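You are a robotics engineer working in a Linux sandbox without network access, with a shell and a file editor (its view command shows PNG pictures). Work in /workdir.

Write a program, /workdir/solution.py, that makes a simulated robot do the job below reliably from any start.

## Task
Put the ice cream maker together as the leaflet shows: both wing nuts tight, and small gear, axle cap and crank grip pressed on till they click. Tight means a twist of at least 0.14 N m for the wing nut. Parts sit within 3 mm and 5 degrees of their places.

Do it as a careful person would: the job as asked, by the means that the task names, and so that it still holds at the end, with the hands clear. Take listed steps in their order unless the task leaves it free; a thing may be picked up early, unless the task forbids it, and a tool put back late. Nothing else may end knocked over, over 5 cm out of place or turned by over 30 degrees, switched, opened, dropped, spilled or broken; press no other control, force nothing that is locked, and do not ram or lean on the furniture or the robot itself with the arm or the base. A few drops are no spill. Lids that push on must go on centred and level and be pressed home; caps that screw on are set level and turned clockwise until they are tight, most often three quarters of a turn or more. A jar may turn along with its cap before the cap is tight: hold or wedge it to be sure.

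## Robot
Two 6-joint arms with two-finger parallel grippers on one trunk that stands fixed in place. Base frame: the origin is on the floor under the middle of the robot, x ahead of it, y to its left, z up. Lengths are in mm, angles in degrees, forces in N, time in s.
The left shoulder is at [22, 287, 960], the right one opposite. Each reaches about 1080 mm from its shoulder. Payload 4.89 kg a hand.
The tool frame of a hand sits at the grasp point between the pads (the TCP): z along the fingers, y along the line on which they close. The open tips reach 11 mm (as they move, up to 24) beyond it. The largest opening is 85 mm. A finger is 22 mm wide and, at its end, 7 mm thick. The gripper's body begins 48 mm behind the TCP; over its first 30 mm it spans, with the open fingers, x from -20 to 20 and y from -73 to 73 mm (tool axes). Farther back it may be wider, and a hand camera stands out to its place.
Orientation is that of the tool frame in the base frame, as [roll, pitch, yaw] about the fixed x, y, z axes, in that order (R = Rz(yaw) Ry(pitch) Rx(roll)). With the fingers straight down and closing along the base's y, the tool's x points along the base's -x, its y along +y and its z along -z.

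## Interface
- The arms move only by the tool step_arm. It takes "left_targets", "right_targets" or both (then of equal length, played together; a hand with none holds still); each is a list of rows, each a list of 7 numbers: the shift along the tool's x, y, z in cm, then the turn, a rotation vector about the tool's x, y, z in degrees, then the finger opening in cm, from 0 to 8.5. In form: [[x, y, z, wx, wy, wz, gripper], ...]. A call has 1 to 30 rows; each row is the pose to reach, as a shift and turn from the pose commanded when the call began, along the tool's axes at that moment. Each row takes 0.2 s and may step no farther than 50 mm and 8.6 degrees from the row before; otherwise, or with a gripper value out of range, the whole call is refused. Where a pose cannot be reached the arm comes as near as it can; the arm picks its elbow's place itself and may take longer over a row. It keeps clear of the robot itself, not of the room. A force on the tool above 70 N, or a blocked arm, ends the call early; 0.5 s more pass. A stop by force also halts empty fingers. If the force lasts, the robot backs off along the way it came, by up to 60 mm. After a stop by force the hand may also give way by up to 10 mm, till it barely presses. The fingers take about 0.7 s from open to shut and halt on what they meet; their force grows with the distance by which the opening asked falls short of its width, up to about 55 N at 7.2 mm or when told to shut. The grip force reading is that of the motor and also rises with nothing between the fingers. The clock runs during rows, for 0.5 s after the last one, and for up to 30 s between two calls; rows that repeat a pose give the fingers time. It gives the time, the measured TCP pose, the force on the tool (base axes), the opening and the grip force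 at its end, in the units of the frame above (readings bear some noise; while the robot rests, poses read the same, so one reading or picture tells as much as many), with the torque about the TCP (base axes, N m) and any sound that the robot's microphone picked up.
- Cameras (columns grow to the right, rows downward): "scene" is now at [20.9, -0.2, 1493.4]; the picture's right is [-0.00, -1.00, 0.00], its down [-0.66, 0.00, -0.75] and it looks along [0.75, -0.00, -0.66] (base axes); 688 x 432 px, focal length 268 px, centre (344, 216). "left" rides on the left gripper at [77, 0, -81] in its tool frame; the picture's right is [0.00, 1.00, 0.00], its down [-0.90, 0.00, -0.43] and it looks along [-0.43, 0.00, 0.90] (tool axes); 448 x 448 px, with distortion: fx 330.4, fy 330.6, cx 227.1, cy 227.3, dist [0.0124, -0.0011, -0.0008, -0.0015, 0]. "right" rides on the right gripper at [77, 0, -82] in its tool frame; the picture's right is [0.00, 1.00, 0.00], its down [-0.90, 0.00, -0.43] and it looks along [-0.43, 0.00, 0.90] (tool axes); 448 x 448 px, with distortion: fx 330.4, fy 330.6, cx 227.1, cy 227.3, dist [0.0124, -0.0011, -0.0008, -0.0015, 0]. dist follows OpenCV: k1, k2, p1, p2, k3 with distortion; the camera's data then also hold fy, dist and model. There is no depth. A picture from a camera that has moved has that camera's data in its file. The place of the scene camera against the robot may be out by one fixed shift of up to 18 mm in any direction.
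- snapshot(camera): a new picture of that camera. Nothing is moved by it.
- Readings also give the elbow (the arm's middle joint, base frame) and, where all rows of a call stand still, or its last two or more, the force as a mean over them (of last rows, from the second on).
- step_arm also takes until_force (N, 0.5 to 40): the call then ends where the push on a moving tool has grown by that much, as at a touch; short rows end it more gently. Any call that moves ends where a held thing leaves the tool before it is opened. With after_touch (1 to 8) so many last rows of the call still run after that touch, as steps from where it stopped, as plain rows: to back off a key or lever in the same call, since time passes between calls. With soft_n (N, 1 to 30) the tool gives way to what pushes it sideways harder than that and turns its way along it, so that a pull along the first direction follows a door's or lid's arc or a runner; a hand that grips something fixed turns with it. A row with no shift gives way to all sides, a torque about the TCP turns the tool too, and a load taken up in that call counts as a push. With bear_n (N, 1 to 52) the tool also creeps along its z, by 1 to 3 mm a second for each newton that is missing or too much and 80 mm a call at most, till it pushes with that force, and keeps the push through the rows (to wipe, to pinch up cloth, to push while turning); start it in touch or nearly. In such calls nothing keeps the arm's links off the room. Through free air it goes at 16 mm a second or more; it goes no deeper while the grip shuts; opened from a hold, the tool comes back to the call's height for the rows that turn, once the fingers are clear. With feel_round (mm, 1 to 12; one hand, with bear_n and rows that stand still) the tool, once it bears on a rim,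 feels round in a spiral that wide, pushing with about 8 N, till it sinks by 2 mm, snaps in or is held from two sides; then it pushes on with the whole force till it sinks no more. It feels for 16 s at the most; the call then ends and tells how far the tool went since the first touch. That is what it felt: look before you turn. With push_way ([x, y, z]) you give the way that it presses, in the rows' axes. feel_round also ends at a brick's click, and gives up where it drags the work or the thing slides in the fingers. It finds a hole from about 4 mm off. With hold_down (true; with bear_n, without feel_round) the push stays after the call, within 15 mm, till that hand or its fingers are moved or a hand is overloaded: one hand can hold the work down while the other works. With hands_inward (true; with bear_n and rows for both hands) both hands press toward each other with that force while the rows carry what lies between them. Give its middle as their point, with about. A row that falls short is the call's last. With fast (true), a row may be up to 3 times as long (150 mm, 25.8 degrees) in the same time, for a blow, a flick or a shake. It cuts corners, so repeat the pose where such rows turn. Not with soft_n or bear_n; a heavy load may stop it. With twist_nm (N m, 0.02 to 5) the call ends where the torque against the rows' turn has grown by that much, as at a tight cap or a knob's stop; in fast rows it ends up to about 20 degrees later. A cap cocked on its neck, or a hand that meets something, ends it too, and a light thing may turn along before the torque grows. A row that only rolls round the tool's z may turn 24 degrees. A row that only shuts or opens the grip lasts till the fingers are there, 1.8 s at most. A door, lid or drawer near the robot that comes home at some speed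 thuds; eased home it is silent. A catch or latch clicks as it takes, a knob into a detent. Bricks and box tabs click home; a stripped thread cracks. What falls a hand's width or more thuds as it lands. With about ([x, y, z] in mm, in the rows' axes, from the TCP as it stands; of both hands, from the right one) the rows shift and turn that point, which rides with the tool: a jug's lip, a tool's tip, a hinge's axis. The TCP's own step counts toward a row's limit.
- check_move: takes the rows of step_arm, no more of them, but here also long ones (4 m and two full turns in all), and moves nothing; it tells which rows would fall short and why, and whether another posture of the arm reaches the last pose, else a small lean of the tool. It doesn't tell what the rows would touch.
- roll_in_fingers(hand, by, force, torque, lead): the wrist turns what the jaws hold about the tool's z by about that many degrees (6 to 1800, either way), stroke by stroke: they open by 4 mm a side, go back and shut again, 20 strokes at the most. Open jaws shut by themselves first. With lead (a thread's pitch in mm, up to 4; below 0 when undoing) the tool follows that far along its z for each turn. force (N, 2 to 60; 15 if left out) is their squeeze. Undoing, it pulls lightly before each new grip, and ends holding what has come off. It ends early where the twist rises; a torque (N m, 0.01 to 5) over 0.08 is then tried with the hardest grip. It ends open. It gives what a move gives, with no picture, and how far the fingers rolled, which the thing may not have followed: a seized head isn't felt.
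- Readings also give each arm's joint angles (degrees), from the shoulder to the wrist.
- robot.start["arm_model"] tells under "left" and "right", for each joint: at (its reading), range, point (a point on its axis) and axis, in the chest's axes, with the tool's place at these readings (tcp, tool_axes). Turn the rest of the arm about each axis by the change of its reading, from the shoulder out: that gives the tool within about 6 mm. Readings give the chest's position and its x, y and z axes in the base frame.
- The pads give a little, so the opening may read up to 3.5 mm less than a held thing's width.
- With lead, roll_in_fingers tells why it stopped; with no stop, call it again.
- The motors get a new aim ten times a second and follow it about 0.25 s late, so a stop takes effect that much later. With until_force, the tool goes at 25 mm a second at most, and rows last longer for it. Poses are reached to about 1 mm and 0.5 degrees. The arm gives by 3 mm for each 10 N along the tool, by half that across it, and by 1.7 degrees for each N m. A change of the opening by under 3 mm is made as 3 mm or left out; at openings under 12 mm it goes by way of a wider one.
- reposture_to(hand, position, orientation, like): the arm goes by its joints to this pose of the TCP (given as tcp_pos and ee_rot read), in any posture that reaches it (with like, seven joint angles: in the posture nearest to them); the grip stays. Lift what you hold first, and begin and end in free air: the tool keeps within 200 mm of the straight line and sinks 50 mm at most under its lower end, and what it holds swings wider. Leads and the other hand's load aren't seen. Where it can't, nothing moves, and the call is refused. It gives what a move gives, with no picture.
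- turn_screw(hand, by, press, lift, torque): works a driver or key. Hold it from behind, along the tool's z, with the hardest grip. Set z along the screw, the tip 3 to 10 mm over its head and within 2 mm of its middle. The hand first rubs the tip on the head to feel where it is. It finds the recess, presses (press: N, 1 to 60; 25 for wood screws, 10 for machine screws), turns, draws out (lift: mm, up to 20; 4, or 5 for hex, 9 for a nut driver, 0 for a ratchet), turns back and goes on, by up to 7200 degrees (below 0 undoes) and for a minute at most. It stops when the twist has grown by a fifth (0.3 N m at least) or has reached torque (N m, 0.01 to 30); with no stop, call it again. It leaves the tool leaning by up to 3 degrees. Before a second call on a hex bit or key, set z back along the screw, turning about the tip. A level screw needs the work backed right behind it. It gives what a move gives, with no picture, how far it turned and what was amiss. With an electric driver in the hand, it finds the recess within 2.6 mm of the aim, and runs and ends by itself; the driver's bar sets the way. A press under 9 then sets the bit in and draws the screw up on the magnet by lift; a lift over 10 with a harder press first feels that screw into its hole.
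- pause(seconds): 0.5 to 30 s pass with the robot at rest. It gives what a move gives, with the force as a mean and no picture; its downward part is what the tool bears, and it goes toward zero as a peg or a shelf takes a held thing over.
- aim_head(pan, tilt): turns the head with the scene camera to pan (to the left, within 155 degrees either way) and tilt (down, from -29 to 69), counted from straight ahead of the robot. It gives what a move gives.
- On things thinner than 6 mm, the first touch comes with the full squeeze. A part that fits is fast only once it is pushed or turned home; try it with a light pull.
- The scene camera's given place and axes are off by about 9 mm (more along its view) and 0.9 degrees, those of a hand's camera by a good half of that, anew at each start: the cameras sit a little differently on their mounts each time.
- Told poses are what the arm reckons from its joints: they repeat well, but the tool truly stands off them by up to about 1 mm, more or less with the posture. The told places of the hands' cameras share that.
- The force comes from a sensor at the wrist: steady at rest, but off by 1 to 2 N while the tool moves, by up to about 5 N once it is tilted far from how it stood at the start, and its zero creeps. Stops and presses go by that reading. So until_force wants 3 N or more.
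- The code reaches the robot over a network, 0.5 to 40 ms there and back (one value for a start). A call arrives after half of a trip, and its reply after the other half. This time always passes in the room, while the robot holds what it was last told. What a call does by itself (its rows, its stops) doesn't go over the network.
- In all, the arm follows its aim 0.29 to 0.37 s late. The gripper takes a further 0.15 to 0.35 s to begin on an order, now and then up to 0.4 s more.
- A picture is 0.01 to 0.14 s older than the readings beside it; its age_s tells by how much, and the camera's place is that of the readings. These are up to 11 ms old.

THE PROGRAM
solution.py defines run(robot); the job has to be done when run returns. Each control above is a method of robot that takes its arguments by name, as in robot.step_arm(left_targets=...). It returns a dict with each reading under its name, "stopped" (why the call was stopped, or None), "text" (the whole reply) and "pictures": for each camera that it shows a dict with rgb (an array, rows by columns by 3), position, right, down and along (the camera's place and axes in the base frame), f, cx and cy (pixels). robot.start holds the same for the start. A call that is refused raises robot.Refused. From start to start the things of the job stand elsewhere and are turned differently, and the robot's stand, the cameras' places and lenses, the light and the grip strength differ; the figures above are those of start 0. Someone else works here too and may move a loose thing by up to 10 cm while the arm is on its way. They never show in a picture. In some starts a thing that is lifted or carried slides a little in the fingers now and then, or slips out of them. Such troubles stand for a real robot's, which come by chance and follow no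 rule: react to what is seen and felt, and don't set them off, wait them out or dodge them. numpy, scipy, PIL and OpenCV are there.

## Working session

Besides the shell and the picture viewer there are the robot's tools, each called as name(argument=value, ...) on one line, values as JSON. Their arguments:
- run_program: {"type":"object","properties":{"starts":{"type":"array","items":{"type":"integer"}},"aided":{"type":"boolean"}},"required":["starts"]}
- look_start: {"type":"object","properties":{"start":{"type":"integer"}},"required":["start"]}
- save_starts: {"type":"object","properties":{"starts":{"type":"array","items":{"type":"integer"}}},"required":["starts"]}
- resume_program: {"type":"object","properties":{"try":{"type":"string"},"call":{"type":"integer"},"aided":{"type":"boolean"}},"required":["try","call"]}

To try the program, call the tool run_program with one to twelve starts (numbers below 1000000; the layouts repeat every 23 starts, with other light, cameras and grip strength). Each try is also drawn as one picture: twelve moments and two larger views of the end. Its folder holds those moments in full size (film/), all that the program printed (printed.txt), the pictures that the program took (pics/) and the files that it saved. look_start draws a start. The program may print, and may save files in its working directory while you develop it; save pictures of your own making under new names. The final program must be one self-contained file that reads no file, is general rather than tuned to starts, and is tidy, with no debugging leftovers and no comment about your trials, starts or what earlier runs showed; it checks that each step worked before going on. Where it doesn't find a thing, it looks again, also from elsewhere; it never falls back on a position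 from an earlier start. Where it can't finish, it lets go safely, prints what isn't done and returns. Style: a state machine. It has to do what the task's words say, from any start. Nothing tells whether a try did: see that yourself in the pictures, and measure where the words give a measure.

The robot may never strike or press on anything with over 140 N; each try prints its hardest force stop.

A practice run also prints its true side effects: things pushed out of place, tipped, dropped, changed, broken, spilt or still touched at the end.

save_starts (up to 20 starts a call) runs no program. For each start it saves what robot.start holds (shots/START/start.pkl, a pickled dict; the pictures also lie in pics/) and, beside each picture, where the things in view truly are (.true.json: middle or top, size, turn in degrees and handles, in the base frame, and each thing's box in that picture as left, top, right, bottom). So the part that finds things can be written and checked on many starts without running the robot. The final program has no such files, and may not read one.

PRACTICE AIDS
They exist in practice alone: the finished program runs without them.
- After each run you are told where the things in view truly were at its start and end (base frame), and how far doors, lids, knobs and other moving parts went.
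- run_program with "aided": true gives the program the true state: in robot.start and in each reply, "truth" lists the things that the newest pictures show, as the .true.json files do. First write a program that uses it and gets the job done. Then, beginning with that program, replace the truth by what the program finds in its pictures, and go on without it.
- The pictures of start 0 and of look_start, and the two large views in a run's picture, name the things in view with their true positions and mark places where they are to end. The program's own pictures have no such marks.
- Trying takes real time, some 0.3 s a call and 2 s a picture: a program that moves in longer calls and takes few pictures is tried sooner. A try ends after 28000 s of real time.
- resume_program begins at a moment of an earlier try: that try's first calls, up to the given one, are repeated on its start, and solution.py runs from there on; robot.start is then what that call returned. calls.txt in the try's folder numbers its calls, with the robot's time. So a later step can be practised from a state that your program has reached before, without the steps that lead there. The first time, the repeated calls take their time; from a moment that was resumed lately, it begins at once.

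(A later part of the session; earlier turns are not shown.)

```bash
cd /workdir && cat src/40_finding.py
```

```text
# ---------------------------------------------------------------- finding things

BOARD_TOP, CELL = 759.0, 2.0
FOUND, SEEN = 0.5, 0.3


class Relief:
    """The heights of the table and of what stands on it, on a grid about the board."""

    def __init__(self, corner, heights):
        self.corner, self.heights = corner, heights

    def cells(self, points):
        cells = np.rint((np.asarray(points)[..., :2] - self.corner) / CELL).astype(int)
        return tuple(np.clip(cells[..., k], 0, self.heights.shape[k] - 1) for k in (0, 1))

    def under(self, points):
        return self.heights[self.cells(points)]

    def with_points(self, *clouds):
        heights = self.heights.copy()
        for points in clouds:
            np.maximum.at(heights, self.cells(points), points[:, 2].astype(np.float32))
        return Relief(self.corner, heights)

    def grown(self, margin):
        disc = cv2.getStructuringElement(cv2.MORPH_ELLIPSE, (2 * round(margin / CELL) + 1,) * 2)
        return Relief(self.corner, cv2.dilate(self.heights, disc))


def bare_ground(board):
    """The relief of the table with the board and its holders."""
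    table = np.full((int(800 / CELL), int(1400 / CELL)), board[2, 3] - BOARD_HEIGHT, np.float32)
    return Relief(board[:2, 3] - (400, 700), table).with_points(apply(board, lattice((149, 419, 0), 1)),
                                                                apply(board, HOLDERS.skin()))


def spot_board(view):
    """Roughly where the board's middle lies in a head picture, and how much of the mat shows there."""
    x, y = np.meshgrid(np.arange(400, 1250, 10.0), np.arange(-800, 800, 10.0), indexing='ij')
    ground = np.stack([x, y, np.full(x.shape, BOARD_TOP)], -1)
    colours = np.maximum(view.sample(view.project(ground)[0]), 0) + 10
    red, green, blue = np.moveaxis(np.log(colours / (view.rgb.mean((0, 1)) + 10)), -1, 0)
    mat = ((green - red > 0.05) & (green - blue < 0.2)).astype(np.float32)
    inner, outer = (cv2.boxFilter(mat, -1, size, normalize=False) for size in ((83, 29), (91, 37)))
    best = np.unravel_index(np.argmax(2 * inner - outer), mat.shape)
    return ground[best], inner[best] / (83 * 29)


def sort_colours(view, board):
    """For each known colour, how likely each pixel has it; the mat in the picture sets the balance."""
    logs = np.log(view.smooth + 8)
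    pixels = view.project(apply(board, lattice((130, 400, 0), 10)))[0]
    samples = look_up(logs, pixels[None])[0, view.inside(pixels)]
    green = samples[:, 1] - samples[:, 0] - abs(samples[:, 1] - samples[:, 2] - 0.15) / 2
    if len(samples) > 30:
        samples = samples[(green > np.percentile(green, 80) - 0.1) & (green < np.percentile(green, 80) + 0.05)]
        logs = logs - np.median(samples, axis=0)
    else:
        logs = logs - np.median(logs, axis=(0, 1)) + COLOURS['wood'][0] @ np.array([[1, 0, 0], [0, 0, 1], [1, 1, 1]])
    tones = (logs @ np.array([[1, 0, 0], [-1, -1, 1], [0, 1, 0]])).astype(np.float32)
    odds = {name: (1 + np.sum(((tones - np.float32(middle)) / np.float32(spread)) ** 2, axis=-1) / 5) ** -4
            / np.float32(np.prod(spread)) for name, (middle, spread) in COLOURS.items()}
    total = sum(odds.values()) + 0.2
    return {name: (255 * chance / total).astype(np.uint8) for name, chance in odds.items()}


def likeness(view, kind):
    return sum(view.colours[name].astype(np.float32) for name in kind.colours) / 255


def in_sight(view, points):
    seen = view.inside(view.project(points)[0])
    seen[seen] = ~view.hidden(points[seen], view.blockers)
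    return seen


def cover(kind, pose, views, shifts):
    """How much of a part would show its colours after each of many small shifts."""
    points = apply(pose, kind.shape.middle + 0.88 * (kind.shape.skin(36) - kind.shape.middle))
    total, seen = np.zeros(len(shifts)), 10
    for view in views:
        shown = points[in_sight(view, points)]
        if len(shown):
            pixels = view.project(shown[:, None] + shifts)[0]
            total = total + sum(look_up(view.colours[name], pixels).sum(axis=0) for name in kind.colours) / 255
            seen += len(shown)
    return total / seen


def hints(kind, views, ground, relief, centre, reach, count):
    """The spots about a centre that look most like a kind of part."""
    x, y = np.meshgrid(*(middle + np.arange(-r, r, CELL) for middle, r in zip(centre, reach)), indexing='ij')
    grid = np.stack([x, y, 0 * x], -1)
    grid[..., 2] = cv2.blur(ground.under(grid), (5, 5)) + kind.level
    colour, corners, seen = np.zeros((3, *x.shape), np.float32)
    for view in views:
        pixels, coarse = view.project(grid)[0], grid[::4, ::4]
        sight = in_sight(view, coarse.reshape(-1, 3)).reshape(coarse.shape[:2]).repeat(4, 0).repeat(4, 1)
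        sight = sight[:len(x), :len(x[0])] * view.inside(pixels)
        xx, xy, yy = np.moveaxis(cv2.GaussianBlur(view.lines, (0, 0), 6), -1, 0)
        corners += sight * look_up(np.minimum(xx + yy - np.hypot(xx - yy, 2 * xy), 0.2), pixels)
        colour += sight * look_up(likeness(view, kind), pixels)
        seen += sight
    free = cv2.dilate(relief.under(grid) - ground.under(grid), np.ones((5, 5))) < 1
    colour, corners, size = colour / (seen + 0.3), corners / (seen + 0.3), kind.shape.radius / CELL
    inner, outer = (cv2.GaussianBlur(colour, (0, 0), share * size) for share in (0.45, 1.2))
    score = (inner - 0.7 * outer) * cv2.GaussianBlur(corners * free, (0, 0), 0.45 * size) * free
    spots, least = [], 0.15 * score.max()
    while len(spots) < count and score.max() > least:
        spots.append(grid[np.unravel_index(np.argmax(score), score.shape)])
        score[np.linalg.norm(grid - spots[-1], axis=-1) < 1.1 * kind.shape.radius] = 0
    return spots


def headings(kind, rest, step):
    """A rest of a kind of part under all headings that look different."""
    period = kind.period if abs(rest[2, 2]) > 0.99 else 360
    return [turn(UP, yaw) @ rest for yaw in np.linspace(0, period, max(round(period / step), 1), endpoint=False)]


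def resting(shape, rotation, spot, level):
    """The pose of a turned shape with its middle over a spot and its lowest point on a level."""
    middle = rotation @ shape.skin(200).mean(axis=0)
    return frame((spot[0] - middle[0], spot[1] - middle[1], level - (shape.vertices @ rotation[2]).min()), rotation)


def facing_views(views, spot, count):
    """The nearest views that show a spot."""
    shown = [view for view in views if in_sight(view, spot + lattice((8, 8, 0), 8)).mean() > 0.4]
    return sorted(shown, key=lambda view: np.linalg.norm(view.eye - spot))[:count]


def merit(kind, pose, views):
    return agreement(kind.shape, pose, views) + 0.4 * cover(kind, pose, views, np.zeros((1, 3)))[0]


def even_level(shape, pose, ground):
    """The height of the ground under a part if that is even enough for it to lie flat, else None."""
    skin = apply(pose, shape.skin(300))
    middle = skin.mean(axis=0)
    level = ground.under(middle + 1.1 * (skin - middle)).max()
    foot = skin[skin[:, 2] < skin[:, 2].min() + 3]
    support = middle + 0.4 * (foot - middle) if np.linalg.norm(foot.mean(axis=0)[:2] - middle[:2]) < 3 else skin
    return level if ground.under(support).min() > level - 1 else None


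def settle_on(kind, pose, views, ground):
    """Fits a loose part's pose to the edges, and gives its merit; on even ground it keeps to its rest."""
    shape = kind.shape
    level, reaches = even_level(shape, pose, ground), (8, 6, 4, 3, 2, 2) if shape.radius > 60 else (5, 4, 3, 2, 2)
    if level is None:
        pose = fit(shape, pose, views, (6, 6, 4, *[500 / shape.radius] * 3), reaches[:2] + reaches)
    else:
        turns = (0.2, 0.2, 10) if abs(pose[2, 2]) > 0.99 else (10, 1, 10)
        pose = shifted(pose, UP * (level - apply(pose, shape.vertices)[:, 2].min()))
        pose = fit(shape, pose, views, (6, 6, 0.2, *turns), reaches, turn(UP, heading(pose[:3, 2])))
    return merit(kind, pose, views), pose


def match(kind, spot, views, ground):
    """The merit and the pose of the best fit of a kind of part near a spot."""
    shape = kind.shape
    around = lattice((shape.radius, shape.radius, 0), CELL) * 0.8
    heights = ground.under(spot + around)
    low, rise = heights.min(), min(np.ptp(heights), 17)
    slope = np.linalg.lstsq(around, np.minimum(heights - low, rise), rcond=None)[0]
    leans = [np.eye(3)] + [swing(UP, UP - 1.3 * slope)] * bool(np.linalg.norm(slope) > 0.05)
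    reach = np.clip(0.4 * shape.radius, 6, 30)
    shifts = np.vstack([lattice((reach, reach, 0), max(reach / 9, 1.2)) + UP * lift
                        for lift in np.linspace(0, rise, int(rise / 3) + 1)])
    guesses = []
    for rest, lean in itertools.product(kind.rests, leans):
        tries = []
        for rotation in headings(kind, rest, np.clip(240 / shape.radius, 4, 15)):
            pose = resting(shape, lean @ rotation, spot, low)
            scores = slide(shape, pose, views, shifts) + 0.5 * cover(kind, pose, views, shifts)
            tries.append((scores.max(), shifted(pose, shifts[np.argmax(scores)])))
        guesses += [pose for _, pose in sorted(tries, key=first, reverse=True)[:2 + 4 // len(kind.rests)]]
    if kind.period == 360:
        guesses += [pose @ frame(rotation=turn(UP, 180)) for pose in guesses[:3]]
    best = max((settle_on(kind, pose, views, ground) for pose in guesses), key=first)
    if best[0] < 0.45 or even_level(shape, best[1], ground) is not None:
        return best
    for size in (220, 150):
        jolts = [turned(best[1], turn((*axis, spin), size / shape.radius), apply(best[1], shape.middle))
                 for axis, spin in zip(circle(1, 8), (0.4, -0.4) * 4)]
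        best = max([best, *(settle_on(kind, pose, views, ground) for pose in jolts)], key=first)
    return best


def find_board(views, rough):
    shifts = lattice((70, 50, 0), 2)
    scores = np.concatenate([slide(BOARD, rough, views, some, 80) for some in np.array_split(shifts, 4)])
    return fit(BOARD, shifted(rough, shifts[np.argmax(scores)]), views, (5, 5, 0.3, 0.02, 0.02, 2), count=300)


class Thing:
    """A part: its pose if known, its pose in the tool's frame while held, its step once built in."""

    def __init__(self, kind):
        self.kind, self.shape, self.skin = kind, kind.shape, kind.shape.skin()
        self.pose, self.held, self.last_seen, self.failed_grasps = None, None, None, []
        self.step, self.fast = None, False

    @property
    def middle(self):
        return apply(self.pose, self.shape.middle)


class Scene:
    """What is known of the table: the board and the things on it."""

    def __init__(self, board):
        self.board, self.ground = board, bare_ground(board)
        self.things = [Thing(kind) for kind in [*KINDS.values(), KINDS['nut']]]
        self.tub = self.things[0]

    def others(self, *but):
        return [thing for thing in self.things if thing.pose is not None and thing not in but]

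    def relief(self, *but):
        return self.ground.with_points(*[apply(thing.pose, thing.skin) for thing in self.others(*but)])

    def prepare(self, views, *but):
        """Sorts the views' colours and tells them what may hide the given things."""
        for view in views:
            view.colours = view.colours or sort_colours(view, self.board)
            view.blockers = [*view.hand, (HOLDERS, self.board), *[(t.shape, t.pose) for t in self.others(*but)]]

    def matches(self, kind, views, centre, reach):
        spots = hints(kind, views, self.ground, self.relief(), centre, reach, 5 if kind.shape.radius < 30 else 2)
        if kind.name == 'dasher':
            spots.append(apply(self.board, DASHER_STAND) + UP * kind.level)
        shown = [(spot, facing_views(views, spot, 4)) for spot in spots]
        return [match(kind, spot, facing, self.ground) for spot, facing in shown if facing]

    def search(self, views, centre, reach):
        """Looks for the missing things, large ones first; the best fits have the first choice."""
        for large in (True, False, False):
            self.prepare(views)
            missing = [thing for thing in self.things
                       if thing.pose is None and thing.held is None and (thing.shape.radius > 30) == large]
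            kinds = {thing.kind.name: thing.kind for thing in missing}.values()
            offers = [(*found, kind) for kind in kinds for found in self.matches(kind, views, centre, reach)]
            for score, pose, kind in sorted(offers, key=first, reverse=True):
                middle = apply(pose, kind.shape.middle)
                taken = any(np.linalg.norm(thing.middle - middle) < 16 for thing in self.others())
                takers = [thing for thing in missing if thing.kind is kind and thing.pose is None]
                if score > FOUND and takers and not taken:
                    takers[0].pose = pose
                    log('found', kind.name, round(score, 2), describe(takers[0]))  #DEV

    def built(self, name):
        """The tub, or the part of a name that is in the machine; None if it is not."""
        return next((t for t in self.things if t.kind.name == name and (t.step or t is self.tub)), None)

    def refit_machine(self, views, reach=12):
        """Brings the machine's pose up to date, and tells how well it agrees with the views."""
        tub, rigid = self.tub.pose, [self.tub, *filter(None, [self.built('bridge')])]
        shape = Shape(*[placed((t.shape.vertices, t.shape.faces), inverse(tub) @ t.pose) for t in rigid])
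        self.prepare(views, *rigid)
        score, pose = track(shape, tub, views, (2, 2, 0.2, 0.02, 0.02, 2), lattice((reach, reach, 0), reach // 40 + 1),
                            spun(tub, UP, (-15, -10, -5, 5, 10, 15), tub[:3, 3]))
        pose = frame((*pose[:2, 3], np.clip(pose[2, 3], BOARD_TOP - 1.5, BOARD_TOP + 1.5)), turn(UP, heading(pose[:3, 0])))
        log('machine', round(score, 2), show(pose)); note('machine', views, [(shape, pose)])  #DEV
        if score > SEEN:
            for thing in self.things:
                if thing.step or thing is self.tub:
                    thing.pose = pose @ inverse(tub) @ thing.pose
        return score

    def refit_part(self, thing, views):
        """Corrects the pose of a part of the machine that has some play."""
        self.prepare(views, thing)
        lean, spin = {'dasher': (1, 4), 'gear': (0.05, 5), 'wheel': (0.3, 2)}.get(thing.kind.name, (0.05, 0.5))
        pose = fit(thing.shape, thing.pose, views, (0.5, 0.5, 0.1, lean, lean, spin), count=300)
        log('  base', thing.kind.name, round(agreement(thing.shape, pose, views), 2), show(inverse(self.tub.pose) @ pose)); note('base', views, [(thing.shape, pose)])  #DEV
        if agreement(thing.shape, pose, views) > SEEN:
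            thing.pose = pose
```

```bash
cd /workdir && cat src/55_arms.py src/60_space.py
```

```text
# ---------------------------------------------------------------- the arms

UPPER_ARM, FOREARM, WRIST_SIDE, WRIST_LINK, HAND = 425.0, 392.0, 134.0, 100.0, 242.0
DOWNWARD = np.diag([-1.0, 1.0, -1.0])
WIDE_OPEN = 85.0
GIVE = np.array([0.15, 0.15, 0.3])  # mm for each N, along the tool's axes


def tool_axes(azimuth, lean):
    """Fingers that lean from straight down toward an azimuth, the camera behind them."""
    return turn(UP, azimuth) @ turn((0, 1, 0), -lean) @ DOWNWARD


def blend(start, end, share):
    spin = Rotation.from_rotvec(share * rotvec(start[:3, :3].T @ end[:3, :3]), degrees=True)
    return frame(start[:3, 3] + share * (end[:3, 3] - start[:3, 3]), start[:3, :3] @ spin.as_matrix())


def gap(one, other):
    """The distance and the angle between two poses."""
    return (np.linalg.norm(one[:3, 3] - other[:3, 3]), np.linalg.norm(rotvec(one[:3, :3].T @ other[:3, :3])))


class Link:
    """The connection to the robot, with its newest readings and the sounds that it has heard."""

    def __init__(self, robot):
        self.robot, self.readings, self.sounds = robot, robot.start, []

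    def step(self, **arguments):
        self.readings = self.robot.step_arm(**arguments)
        self.sounds += [line for line in self.readings['text'].splitlines() if line.startswith('heard')]
        trace(arguments, self.readings)  #DEV
        return self.readings['stopped']

    def heard(self, sound):
        return any(sound in line for line in self.sounds)


class Arm:
    """One arm: its kinematics, its plain moves and its camera."""

    def __init__(self, link, name):
        self.link, self.name = link, name
        start = link.robot.start
        self.base = np.add(start['chest position'], start['arm_model'][name]['point'][0])
        self.side = np.sign(self.base[1])
        self.opening = min(self.width, WIDE_OPEN)
        self.mount = inverse(self.pose) @ told_pose(start['pictures'][name])
        self.correction = np.eye(4)

    def reading(self, key):
        return np.array(self.link.readings[f'{self.name}_{key}'], float)

    @property
    def pose(self):
        return frame(self.reading('tcp_pos'), Rotation.from_euler('xyz', self.reading('ee_rot'), True).as_matrix())

    @property
    def width(self):
        return float(self.reading('width'))

    def solve(self, poses):
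        """Joint angles for tool poses (NaN out of reach), and the middles of the two wrist housings."""
        x, z, hub = poses[..., :3, 0], poses[..., :3, 2], poses[..., :3, 3] - HAND * poses[..., :3, 2] - self.base
        radius = np.maximum(np.hypot(hub[..., 0], hub[..., 1]), WRIST_SIDE)
        azimuth = np.arctan2(hub[..., 1], hub[..., 0]) + self.side * np.arcsin(WRIST_SIDE / radius)
        out = np.stack([np.cos(azimuth), np.sin(azimuth), 0 * azimuth], -1)
        across = np.cross(UP, out)
        link = unit(np.cross(z, across))
        wrist = hub - WRIST_LINK * link
        far, high = dot(wrist, out), wrist[..., 2]
        bend = (far ** 2 + high ** 2 - UPPER_ARM ** 2 - FOREARM ** 2) / (2 * UPPER_ARM * FOREARM)
        elbow = np.arccos(np.where(abs(bend) <= 1, bend, np.nan))
        shoulder = np.arctan2(far, high) - np.arctan2(FOREARM * np.sin(elbow), UPPER_ARM + FOREARM * bend)
        angles = [-self.side * azimuth, shoulder, elbow,
                  shoulder + elbow + np.arctan2(link[..., 2], dot(link, out)),
                  np.pi / 2 + self.side * np.arcsin(np.clip(dot(z, across), -1, 1)),
                  self.side * np.arctan2(dot(np.cross(link, x), z), -dot(link, x))]
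        housings = np.stack([wrist, wrist + self.side * WRIST_SIDE * across], -2) + self.base
        return np.degrees(np.stack(angles, -1)), housings

    def pose_at(self, angles):
        azimuth, shoulder, elbow, pitch, swivel, roll = np.radians(angles)
        out = np.array([np.cos(azimuth), -self.side * np.sin(azimuth), 0])
        across, rise = np.cross(UP, out), pitch - shoulder - elbow
        link = np.cos(rise) * out + np.sin(rise) * UP
        z = np.sin(swivel) * np.cross(across, link) - self.side * np.cos(swivel) * across
        x = self.side * np.sin(roll) * np.cross(z, link) - np.cos(roll) * link
        place = (self.base - self.side * WRIST_SIDE * across + WRIST_LINK * link + HAND * z
                 + UPPER_ARM * (np.sin(shoulder) * out + np.cos(shoulder) * UP)
                 + FOREARM * (np.sin(shoulder + elbow) * out + np.cos(shoulder + elbow) * UP))
        return frame(place, np.c_[x, np.cross(z, x), z])

    def strain(self, poses):
        """How awkward poses are for the arm: 0 when easy, infinite when out of reach."""
        _, shoulder, elbow, pitch, swivel, roll = np.moveaxis(self.solve(poses)[0], -1, 0)
        fits = ((elbow > 13) & (elbow < 150) & (shoulder < 100) & (abs(pitch - 105) < 150)
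                & (abs(swivel - 90) < 68) & (abs(roll) < 170))
        return np.where(fits, np.maximum(34 - elbow, 0) ** 2 / 300 + (roll / 250) ** 2, np.inf)

    def in_reach(self, pose):
        """A pose, drawn toward the shoulder as far as it takes to reach it."""
        inward = unit((self.base - pose[:3, 3]) * (1, 1, 0))
        poses = np.array([shifted(pose, inward * distance) for distance in range(0, 200, 3)])
        return poses[np.argmax(self.solve(poses)[0][:, 2] > 11)]

    def follow(self, poses, **options):
        """Runs through poses, a row each, and tells why it was stopped, if it was."""
        start, poses = self.pose, list(poses)
        while poses:
            count = 1
            while count < min(len(poses), 30) and gap(start, poses[count])[1] < 135:
                count += 1
            steps = [inverse(start) @ pose for pose in poses[:count]]
            stopped = self.rows([[*step[:3, 3] / 10, *rotvec(step[:3, :3])] for step in steps], **options)
            if stopped:
                return stopped
            start, poses = poses[count - 1], poses[count:]
        return None

    def rows(self, steps, **options):
        targets = [[float(value) for value in (*step, self.opening / 10)] for step in steps]
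        return self.link.step(**{f'{self.name}_targets': targets}, **options)

    def line(self, start, end, pace=45.0):
        distance, angle = gap(start, end)
        count = int(max(distance / pace, angle / 7.8)) + 1
        return [blend(start, end, (k + 1) / count) for k in range(count)]

    def arc(self, start, end):
        """The poses along the way by the joints; none where an end is out of reach."""
        first, last = self.solve(np.array([start, end]))[0]
        if np.isnan(first + last).any():
            return None
        fine = [self.pose_at(angles) for angles in np.linspace(first, last, 13)]
        effort = np.cumsum([0] + [max(np.divide(gap(a, b), (44, 7.4))) + 1e-6 for a, b in zip(fine, fine[1:])])
        shares = np.interp(np.linspace(0, effort[-1], int(effort[-1]) + 2), effort, np.linspace(0, 1, 13))
        return [self.pose_at(first + share * (last - first)) for share in shares[1:]]

    def move(self, pose, pace=45.0, rest=1, **options):
        return self.follow(self.line(self.pose, pose, pace) + [pose] * rest, **options)

    def settle(self, pose, within=0.3):
        """Corrects the last bit of a move."""
        for _ in range(3):
            distance, angle = gap(self.pose, pose)
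            if distance < within and angle < within:
                break
            self.move(pose)

    def bear(self, force):
        """Moves by as much as the arm gives when the force on the tool changes by so much."""
        return self.rows([[*(force @ self.pose[:3, :3]) * -GIVE / 10, 0, 0, 0]] * 2)

    def roll(self, angle, pace, **options):
        """Sets the opening, then turns about the fingers' axis."""
        angles = np.linspace(0, angle, int(abs(angle) / pace) + 2)
        return self.rows([[0, 0, 0, 0, 0, roll] for roll in angles], **options)

    def grip(self, opening):
        self.opening = float(np.clip(opening, 0, WIDE_OPEN))
        self.rows([np.zeros(6)] * 2)

    def photograph(self):
        picture = self.link.robot.snapshot(camera=self.name)['pictures'][self.name]
        picture['n'] = (CALLS[0], self.name, self.width)  #DEV
        return View(picture, told_pose(picture) @ self.correction, self.pose, [(fingers(self.width), self.pose)])

    def watching(self, spot, distance, azimuth, lean):
        """The tool pose from which the camera looks at a spot; lean is that of its line of sight."""
        camera = turn(UP, azimuth) @ turn((0, 1, 0), -lean) @ np.array([[0, 1, 0], [1, 0, 0], [0, 0, -1]])
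        return frame(spot - distance * camera[:, 2], camera) @ inverse(self.mount)
# ---------------------------------------------------------------- room for the hands

SPARE, READY, HOUSING = 11.0, 60.0, 64.0


def backed(tools, distance):
    """Tool poses drawn back along the fingers."""
    return tools @ frame((0, 0, -distance))


def finger_points(opening, length=33):
    tip = fingertip(opening)
    return np.array([(x, side * (opening / 2 + y), tip - back) for back in range(0, length, 8) for side in (-1, 1)
                     for x in np.linspace(-11, 11, 5) for y in np.linspace(0, 13 if back else 7, 3)])


def body_points(opening):
    """Points on the linkage, the body and the camera of a hand."""
    links = [(x, side * y, z) for z in range(-20, -81, -15) for side in (-1, 1) for x in (-20, 0, 20)
             for y in np.linspace(opening / 2 * (z > -48),
                                  np.interp(z, (-65, -20), (62 + 0.13 * opening, opening / 2 + 25)), 4)]
    barrel = [(x, y, z) for z in range(-85, -250, -22) for x, y in circle(39, 12)]
    return np.vstack([links, barrel, lattice((30, 15, 15), 15) + (68, 0, -98)])


def clearance(relief, tools, points):
    """How high points that ride with the tool stay over a relief, for each of many tool poses."""
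    gaps = [np.zeros(0)]
    for start in range(0, len(tools), 1000):
        some = tools[start:start + 1000]
        cloud = points @ some[:, :3, :3].transpose(0, 2, 1) + some[:, None, :3, 3]
        gaps.append((cloud[..., 2] - relief.under(cloud)).min(axis=1))
    return np.concatenate(gaps)


class Space:
    """The room that a relief leaves to the hands; the leaflet and all beside the board count as walls."""

    def __init__(self, relief, board):
        x, y = (relief.corner[k] + CELL * np.arange(relief.heights.shape[k]) - board[k, 3] for k in (0, 1))
        walls = np.maximum(np.minimum(2.5 * (x[:, None] - 215) - BOARD_HEIGHT, 270), np.where(abs(y) > 500, 40, -99))
        self.board = board
        self.relief = Relief(relief.corner, np.maximum(relief.heights, np.float32(board[2, 3] + walls)))
        self.tight, self.near, self.wide, self.roomy, self.far = map(self.relief.grown, (2, 6, 10, 22, 56))
        bare = (abs(self.relief.heights - board[2, 3]) < 1).astype(np.uint8)
        self.room = Relief(relief.corner, CELL * cv2.distanceTransform(bare, cv2.DIST_L2, 5))

    def wrist_gap(self, arm, tools):
        housings = np.nan_to_num(arm.solve(tools)[1])
        return (housings[..., 2] - self.far.under(housings)).min(axis=-1) - HOUSING

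    def strain(self, arm, tools, lift):
        """The price for an arm of reaching tool poses from behind, and of rising from them."""
        poses = np.array([tools, backed(tools, READY), tools + (frame(UP * lift) - np.eye(4))])
        return np.where(self.wrist_gap(arm, tools) > 0, arm.strain(poses).max(axis=0), np.inf)

    def crowding(self, tools, width, sink):
        """The price of how near a hand comes to things about tool poses; fingers may touch down sink too early."""
        fingers, body = finger_points(width + SPARE), body_points(width + SPARE)
        gaps = clearance(self.tight, tools, np.vstack([fingers, finger_points(width, 1)]))
        prices = np.where(gaps > 1 - sink, 0.4 * np.clip(1 - gaps / 2, 0, 1) + 3 * np.maximum(1 - gaps, 0) / sink, np.inf)
        checks = [(self.wide, body, 0, 3, 12), (self.near, fingers, 0, -999, 1), (self.near, fingers, READY / 2, 1, 5),
                  (self.near, fingers, READY, 1, 5), (self.wide, body, READY, 4, 12)]
        for relief, points, back, least, ample in checks:
            alive = np.isfinite(prices)
            gaps = clearance(relief, backed(tools[alive], back), points)
            prices[alive] += np.where(gaps > least, 0.4 * np.clip(1 - gaps / ample, 0, 1), np.inf)
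        return prices

    def passable(self, arm, tools, points):
        """Which tool poses leave enough room for free travel."""
        return (clearance(self.roomy, tools, points) > 14) & (self.wrist_gap(arm, tools) > 5)

    def shown(self, spots, eyes):
        """For each eye, the share of the spots that it can see."""
        rays = unit(eyes[:, None] - spots)[:, :, None] * np.arange(14, 220, 3)[:, None] + spots[:, None]
        return np.all(rays[..., 2] > self.relief.under(rays), axis=2).mean(axis=1)

    def free_spots(self, count):
        """Spots on the mat with room around them, well apart."""
        spots = apply(self.board, lattice((150, 420, 0), 6))
        score, chosen = np.minimum(self.room.under(spots), 85) - abs(spots[:, 1]) / 30, []
        for _ in range(count):
            chosen.append(spots[np.argmax(score)])
            score[np.linalg.norm(spots - chosen[-1], axis=1) < 110] = -np.inf
        return chosen
```

```bash
cd /workdir && cat src/70_planning.py src/80_handling.py
```

```text
# ---------------------------------------------------------------- planning grasps

DETOUR, HOVER = 3.0, 158.0

# Tool poses in a part's frame that meet the same width; only exact ones serve to build the part in.
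Grasps = namedtuple('Grasps', 'poses prices width exact')
# One carrying of a part from a start: to a landing on the mat, or without one into the machine.
Hop = namedtuple('Hop', 'price arm start grasp width landing')


def pinches(spot, width, depths, most_lean=56, azimuths=(0,), asides=(-7, -4, 0, 4, 7), floor=-99, price=0, exact=True):
    """Grasps that have a spot of a part so deep behind the fingers' ends, and keep these over a floor."""
    poses, prices, tip = [], [], fingertip(width)
    for azimuth, lean in itertools.product(azimuths, range(-most_lean, most_lean + 1, 8)):
        axes = tool_axes(azimuth, lean)
        for depth, aside in itertools.product(depths, asides):
            pose = frame(spot - axes @ (aside, 0, tip - depth), axes)
            if apply(pose, [(-11, 0, tip), (11, 0, tip)])[:, 2].min() > floor:
                poses.append(pose)
                prices.append(price + 3 / depth + (aside / 9) ** 2)
    return Grasps(np.array(poses), np.array(prices), width, exact)


def wing_pinches():
    """Grasps on the two edges of one wing of a lying nut."""
    across, _, along = turn((0, 1, 0), 25).T
    poses, prices = [], []
    for side, pitch, depth, flip in itertools.product((-1, 1), range(-8, 33, 8), (3, 4.5), (0, 180)):
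        axes = np.c_[along, side * across, (0, side, 0)] @ turn((0, 1, 0), pitch)
        poses.append(frame(12.5 * along + 5.3 * across - axes @ (-11, 0, fingertip(9) - depth), axes @ turn(UP, flip)))
        prices.append(3 / depth + abs(pitch) / 20)
    return Grasps(np.array(poses), np.array(prices), 9.2, False)


def closings(points):
    """Where level jaws would hold points given in their axes: the tool's places, the widths and the prices."""
    x, y, z = points.T
    sideways, ahead = (a.reshape(-1, 1) for a in np.meshgrid(np.linspace(x.min() - 5, x.max() + 5, 13),
                                                             z.min() + np.linspace(3, min(np.ptp(z), 38), 8)))
    inner, outer = ((abs(x - sideways) < 11 + margin) & (z < ahead + margin) for margin in (-1.5, 1.5))

    def ends(covered, values):
        return np.array([np.where(covered, sign * values, -99).max(axis=1) for sign in (1, -1)])

    both = ends(outer, y)
    widths = both.sum(axis=0)
    twist = np.max([widths - ends(outer, y + 0.06 * lever).sum(axis=0) for lever in (x, -x, z, -z)], axis=0) / 0.06
    good = ((both - ends(inner, y)).max(axis=0) < 0.7) & (widths > 5) & (widths < 70) & (twist < 0.22 * widths)
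    places = np.c_[sideways, (both[0] - both[1]) / 2, ahead[:, 0] - fingertip(widths)][good]
    return places, widths[good], 3 + abs(places[:, 0]) / 15 + 5 * np.maximum(twist, 0)[good] / widths[good]


def improvised(space, arms, shape, pose):
    """Rough grasps that suit a part just as it lies."""
    skin = apply(pose, shape.skin(int(45 * shape.radius)))
    middle, found = skin.mean(axis=0), []
    for azimuth, lean, skew in itertools.product(range(0, 180, 10), range(-48, 49, 12), (-12, 0, 12)):
        axes = tool_axes(azimuth, lean) @ turn((1, 0, 0), skew)
        for place, width, price in zip(*closings((skin - middle) @ axes)):
            found += [(frame(middle + axes @ place, axes * flip), price, 2 * np.ceil(width / 2))
                      for flip in ((1, 1, 1), (-1, -1, 1))]
    for width in sorted({width for _, _, width in found}):
        tools, prices = map(np.array, zip(*[(tool, price) for tool, price, met in found if met == width]))
        totals = prices + tool_prices(space, arms, tools, width, 'take').min(axis=0)
        best = np.argsort(totals)[:min(25, np.isfinite(totals).sum())]
        if len(best):
            yield Grasps(inverse(pose) @ tools[best], prices[best], width, False)


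ROUND = range(0, 360, 15)
GRASPS = {
    'can': [pinches((0, 40.5, 78), 4.5, (12, 16), 32, asides=(0,), floor=0)],
    'dasher': [pinches((0, 0, 110), 9.6, (7,), 48, ROUND[:12], (0,))],
    'cover': [pinches((0, 0, 17.5), 23.6, (2, 3, 4.5), floor=12)],
    'bridge': [pinches((AXLE_X, 0, 27), 9.4, (8,), 48, ROUND, (0,), 10.5),
               *[pinches((0, y, 4.5), 28, (3, 5), 24, (-90, 90), price=0.5) for y in (-40, 40)]],
    'nut': [pinches((0, 0, 5), 14, (2, 3, 4), 32), wing_pinches(),
            pinches((0, 0, 14), 2.7, (2.5, 4), 16, floor=9.2, price=1),
            pinches((0, 0, 12.2), 33, (2, 3), 176, (90,), (-5, 0, 5), price=4, exact=False)],
    'bush': [pinches((0, 0, 12.5), 24, (2, 3, 4.5, 7), 176)],
    'spacer': [pinches((0, 0, 5), 24, (2, 3, 4), 120)],
    'gear': [pinches((0, 0, 5.5), 34.3, (2, 3, 4))],
    'wheel': [pinches((PIN_X, 0, 23), 7.8, (5, 8), 48, ROUND, (0,), 11.5)],
    'cap': [pinches((0, 0, 7.5), 18.2, (2, 3, 4.5, 6), 176)],
    'grip': [pinches((0, 0, 27), 22.6, (5, 8), 176)],
}

# How a part may be let go on the mat, and how it then rests.
SET_DOWNS = {name: [(STANDING, STANDING)] for name in GRASPS}
SET_DOWNS['dasher'] = []
SET_DOWNS['nut'] += [(lying(24), STANDING), (lying(88), lying(90))]
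for _name in ('bush', 'cap', 'grip'):
    SET_DOWNS[_name] += [(KINDS[_name].rests[-1], KINDS[_name].rests[-1])]


def alike(pose, period):
    """The poses that differ from a pose by a turn about its axis; a round part's first has its x level."""
    start = 0 if period else heading(pose[2, :2]) + 90
    return np.array([pose @ frame(rotation=turn(UP, start + angle)) for angle in range(0, 360, period or 15)])


def posture_price(tools, building):
    """Upright hands with level jaws are best; for building in, the camera should look straight down."""
    lean, skew = np.degrees(np.arccos(np.clip(-tools[:, 2, 2], -1, 1))), tools[:, 2, 1]
    sight = unit(tools[:, :3, :3] @ (-77, 0, 105))[:, 2]
    return np.where(lean < 72, (lean / 60) ** 2 + 6 * skew ** 2 + building * 1.5 * (1 - sight ** 2), np.inf)


def tool_prices(space, arms, tools, width, purpose, lift=READY):
    """For each arm the prices of tool poses that are to take a part, to leave it or to build it in."""
    prices = np.tile(posture_price(tools, purpose == 'build'), (len(arms), 1))
    alive = np.isfinite(prices[0])
    prices[:, alive] += [space.strain(arm, tools[alive], lift) for arm in arms]
    alive = np.isfinite(prices).any(axis=0)
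    prices[:, alive] += space.crowding(tools[alive], width, 9 if purpose == 'leave' else 1.5)
    return prices


def grasp_prices(space, arms, families, poses, purpose, lift=READY):
    """For each arm, each of a part's alike poses and each grasp, the price of holding the part so."""
    tables = []
    for family in families:
        tools = (poses[:, None] @ family.poses).reshape(-1, 4, 4)
        prices = tool_prices(space, arms, tools, family.width, purpose, lift).reshape(len(arms), len(poses), -1)
        tables.append(prices + family.prices / 2 + (np.inf if purpose == 'build' and not family.exact else 0))
    return np.concatenate(tables, axis=2)


def landings(space, kind, rotation):
    """The ways to set a part down on the mat, each as its pose when let go and its pose at rest."""
    ways = SET_DOWNS[kind.name]
    rest = min(kind.rests, key=lambda rest: angle_between(rest[2], rotation[2]))
    if ways and min(abs(let_go[2, 2] - rotation[2, 2]) for let_go, _ in ways) > 0.2:
        level = turn(UP, -heading(rotation[:, 0])) @ rotation
        ways = [*ways, (level, swing(level @ rest[2], UP) @ level)]
    for spot, (let_go, rest) in itertools.product(space.free_spots(5), ways):
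        for yawed in headings(kind, let_go, 30):
            way = [resting(kind.shape, turn_, spot, space.board[2, 3]) for turn_ in (yawed, yawed @ let_go.T @ rest)]
            if space.room.under(apply(way[0], kind.shape.skin(150))).min() > 8:
                yield way


def cheapest_hop(space, arms, thing, families, ways, goals, lift):
    """The first hop of the cheapest chain of hops over the given landings into the machine."""
    def prices(pose, purpose):
        return grasp_prices(space, arms, families, alike(pose, thing.kind.period), purpose)

    starts, take = alike(thing.pose, thing.kind.period), prices(thing.pose, 'take')
    poses = np.concatenate([family.poses for family in families])
    for failed in thing.failed_grasps:
        take += 2 * (abs((starts[:, None] @ poses - failed) / (0.2, 0.2, 0.2, 6)).max(axis=(2, 3)) < 1)
    ends = grasp_prices(space, arms, families, goals, 'build', lift).min(axis=1)[None]
    if ways:
        leave, retake = (np.array([prices(way[k], purpose).min(axis=1) for way in ways])
                         for k, purpose in enumerate(('leave', 'take')))
        for _ in range(3):
            onward = (retake + ends.min(axis=0)).min(axis=(1, 2), keepdims=True)
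            ends = np.concatenate([ends[:1], leave + DETOUR + onward])
    totals = take.min(axis=1) + ends
    end, arm, grasp = np.unravel_index(np.argmin(totals), totals.shape)
    start = starts[np.argmin(take[arm, :, grasp])]
    width = [family.width for family in families for _ in family.prices][grasp]
    return Hop(totals.min(), arms[arm], start, poses[grasp], width, ways[end - 1] if end else None)


def plan_hop(space, arms, thing, goals, lift):
    """How to carry a loose part next: straight in if that is easy, else by way of the mat."""
    families = GRASPS[thing.kind.name]
    hop = cheapest_hop(space, arms, thing, families, [], goals, lift)
    if hop.price > DETOUR + 2.5:
        ways = list(landings(space, thing.kind, thing.pose[:3, :3]))
        hop = cheapest_hop(space, arms, thing, families, ways, goals, lift)
        if hop.price > 5 * DETOUR:
            rough = improvised(space, arms, thing.shape, alike(thing.pose, thing.kind.period)[0])
            hop = cheapest_hop(space, arms, thing, [*families, *rough], ways, goals, lift)
    return hop
# ---------------------------------------------------------------- moving among the things

# Views of half the board: the spot against the board's middle, the distance, the azimuth and the lean.
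SURVEY = [(35, 10, 340, -15, 44), (75, 90, 370, -55, 28), (-85, 110, 350, -10, 15), (85, 260, 380, 5, 36),
          (-85, 290, 360, 45, 18), (55, 400, 360, -40, 25), (-55, 410, 350, -5, 12)]
LIFTS = (0, 20, 40, 65, 90, 120, 150, 190, 240)


class Trouble(Exception):
    """Something did not go as planned."""


class Crew:
    """Both arms at the table: they travel clear of things and of each other, and find places to look from."""

    def __init__(self, robot):
        self.link = Link(robot)
        self.arms = [Arm(self.link, name) for name in ('left', 'right')]
        self.scene = None

    def space(self, *but):
        """The room for the hands; while something is missing, it may stand anywhere."""
        relief = self.scene.relief(*but)
        missing = [thing for thing in self.scene.things if thing.pose is None and thing.held is None]
        if missing:
            height = max(np.ptp(thing.shape.vertices[:, 2]) for thing in missing) + 5
            relief = relief.with_points(apply(self.scene.board, lattice((200, 470, 0), CELL) + UP * height))
        return Space(relief, self.scene.board)

    def route(self, arm, goal, opening):
        """The lowest clear way to a goal: straight up, over by the joints, straight down."""
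        space, start = self.space(), arm.pose
        loads = [apply(thing.held, thing.shape.skin(200)) for thing in self.scene.things if thing.held is not None]
        points = np.vstack([part(width) for part in (finger_points, body_points) for width in (arm.width, opening)] + loads)
        ends = []
        for pose in (start, goal):
            raised = np.array([arm.in_reach(shifted(pose, UP * lift)) for lift in LIFTS])
            ends.append([(LIFTS[k], raised[1:k + 1], raised[k]) for k in np.flatnonzero(space.passable(arm, raised, points))])
        for (_, up, high), (_, down, over) in sorted(itertools.product(*ends), key=lambda pair: pair[0][0] + pair[1][0]):
            arc = arm.arc(high, over)
            if arc and space.passable(arm, np.array(arc), points).all():
                rise, fall = ([pose for a, b in zip(way, way[1:]) for pose in arm.line(a, b)]
                              for way in ([start, *up], [*down[::-1], goal]))
                return rise, arc, fall
        raise Trouble('there is no clear way')

    def travel(self, arm, goal, opening=None):
        """Takes a hand to a pose, and changes its opening on the way; the other hand makes room."""
        self.park(*[other for other in self.arms if other is not arm])
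        self.go(arm, goal, opening)

    def go(self, arm, goal, opening):
        rise, arc, fall = self.route(arm, goal, arm.width if opening is None else opening)
        stopped = arm.follow(rise)
        arm.opening = arm.opening if opening is None else opening
        stopped = stopped or arm.follow(arc + [arc[-1]] * (2 - bool(fall)))
        if fall and not stopped:
            stopped = arm.follow(fall + [goal] * 2)
        if stopped or gap(arm.pose, goal)[0] > 12:
            raise Trouble(f'the way was blocked: {stopped}')

    def park(self, *arms):
        for arm in arms:
            place = frame((560, 420 * arm.side, 1030), DOWNWARD)
            if gap(arm.pose, place)[0] > 40:
                self.go(arm, place, None)

    def survey(self, arm, shift):
        """Pictures of an arm's half of the board."""
        views = []
        for x, y, distance, azimuth, lean in SURVEY:
            spot = self.scene.board[:3, 3] + (x + shift, arm.side * (y + shift), 0)
            self.travel(arm, arm.in_reach(arm.watching(spot, distance, arm.side * (azimuth + shift), lean)), WIDE_OPEN)
            views.append(arm.photograph())
        return views

    def views_of(self, spot, radius, count, *but, arm=None, best_lean=34):
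        """Pictures of a spot from several sides, as near as a thing of that radius allows."""
        arm = arm or min(self.arms, key=lambda arm: np.linalg.norm(arm.base - spot))
        choices = np.array(list(itertools.product((0, 35, 80, 150), range(-120, 121, 20), (10, 22, 34, 46, 58))))
        tools = np.array([arm.watching(spot, 175 + 1.3 * radius + more, heading(spot - arm.base) + azimuth, lean)
                          for more, azimuth, lean in choices])
        eyes = (tools @ arm.mount)[:, :3, 3]
        points = np.vstack([finger_points(WIDE_OPEN), body_points(WIDE_OPEN)])
        shown = self.space(*but).shown(spot + lattice((1, 1, 0), 1) * min(0.6 * radius, 20), eyes)
        prices = arm.strain(tools) + choices[:, 0] / 70 + abs(choices[:, 2] - best_lean) / 30 + 4 * (1 - shown)
        prices[~self.space().passable(arm, tools, points)] = np.inf
        views = []
        while len(views) < count and np.isfinite(prices.min()):
            best = np.argmin(prices + abs(arm.solve(tools)[0][:, 5] - arm.solve(arm.pose)[0][5]) / 150)
            self.travel(arm, tools[best], WIDE_OPEN)
            views.append(arm.photograph())
            apart = np.degrees(np.arccos(np.clip(unit(eyes - spot) @ unit(eyes[best] - spot), -1, 1)))
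            prices += 4 * np.maximum(1 - apart / 42, 0)
        return views
```

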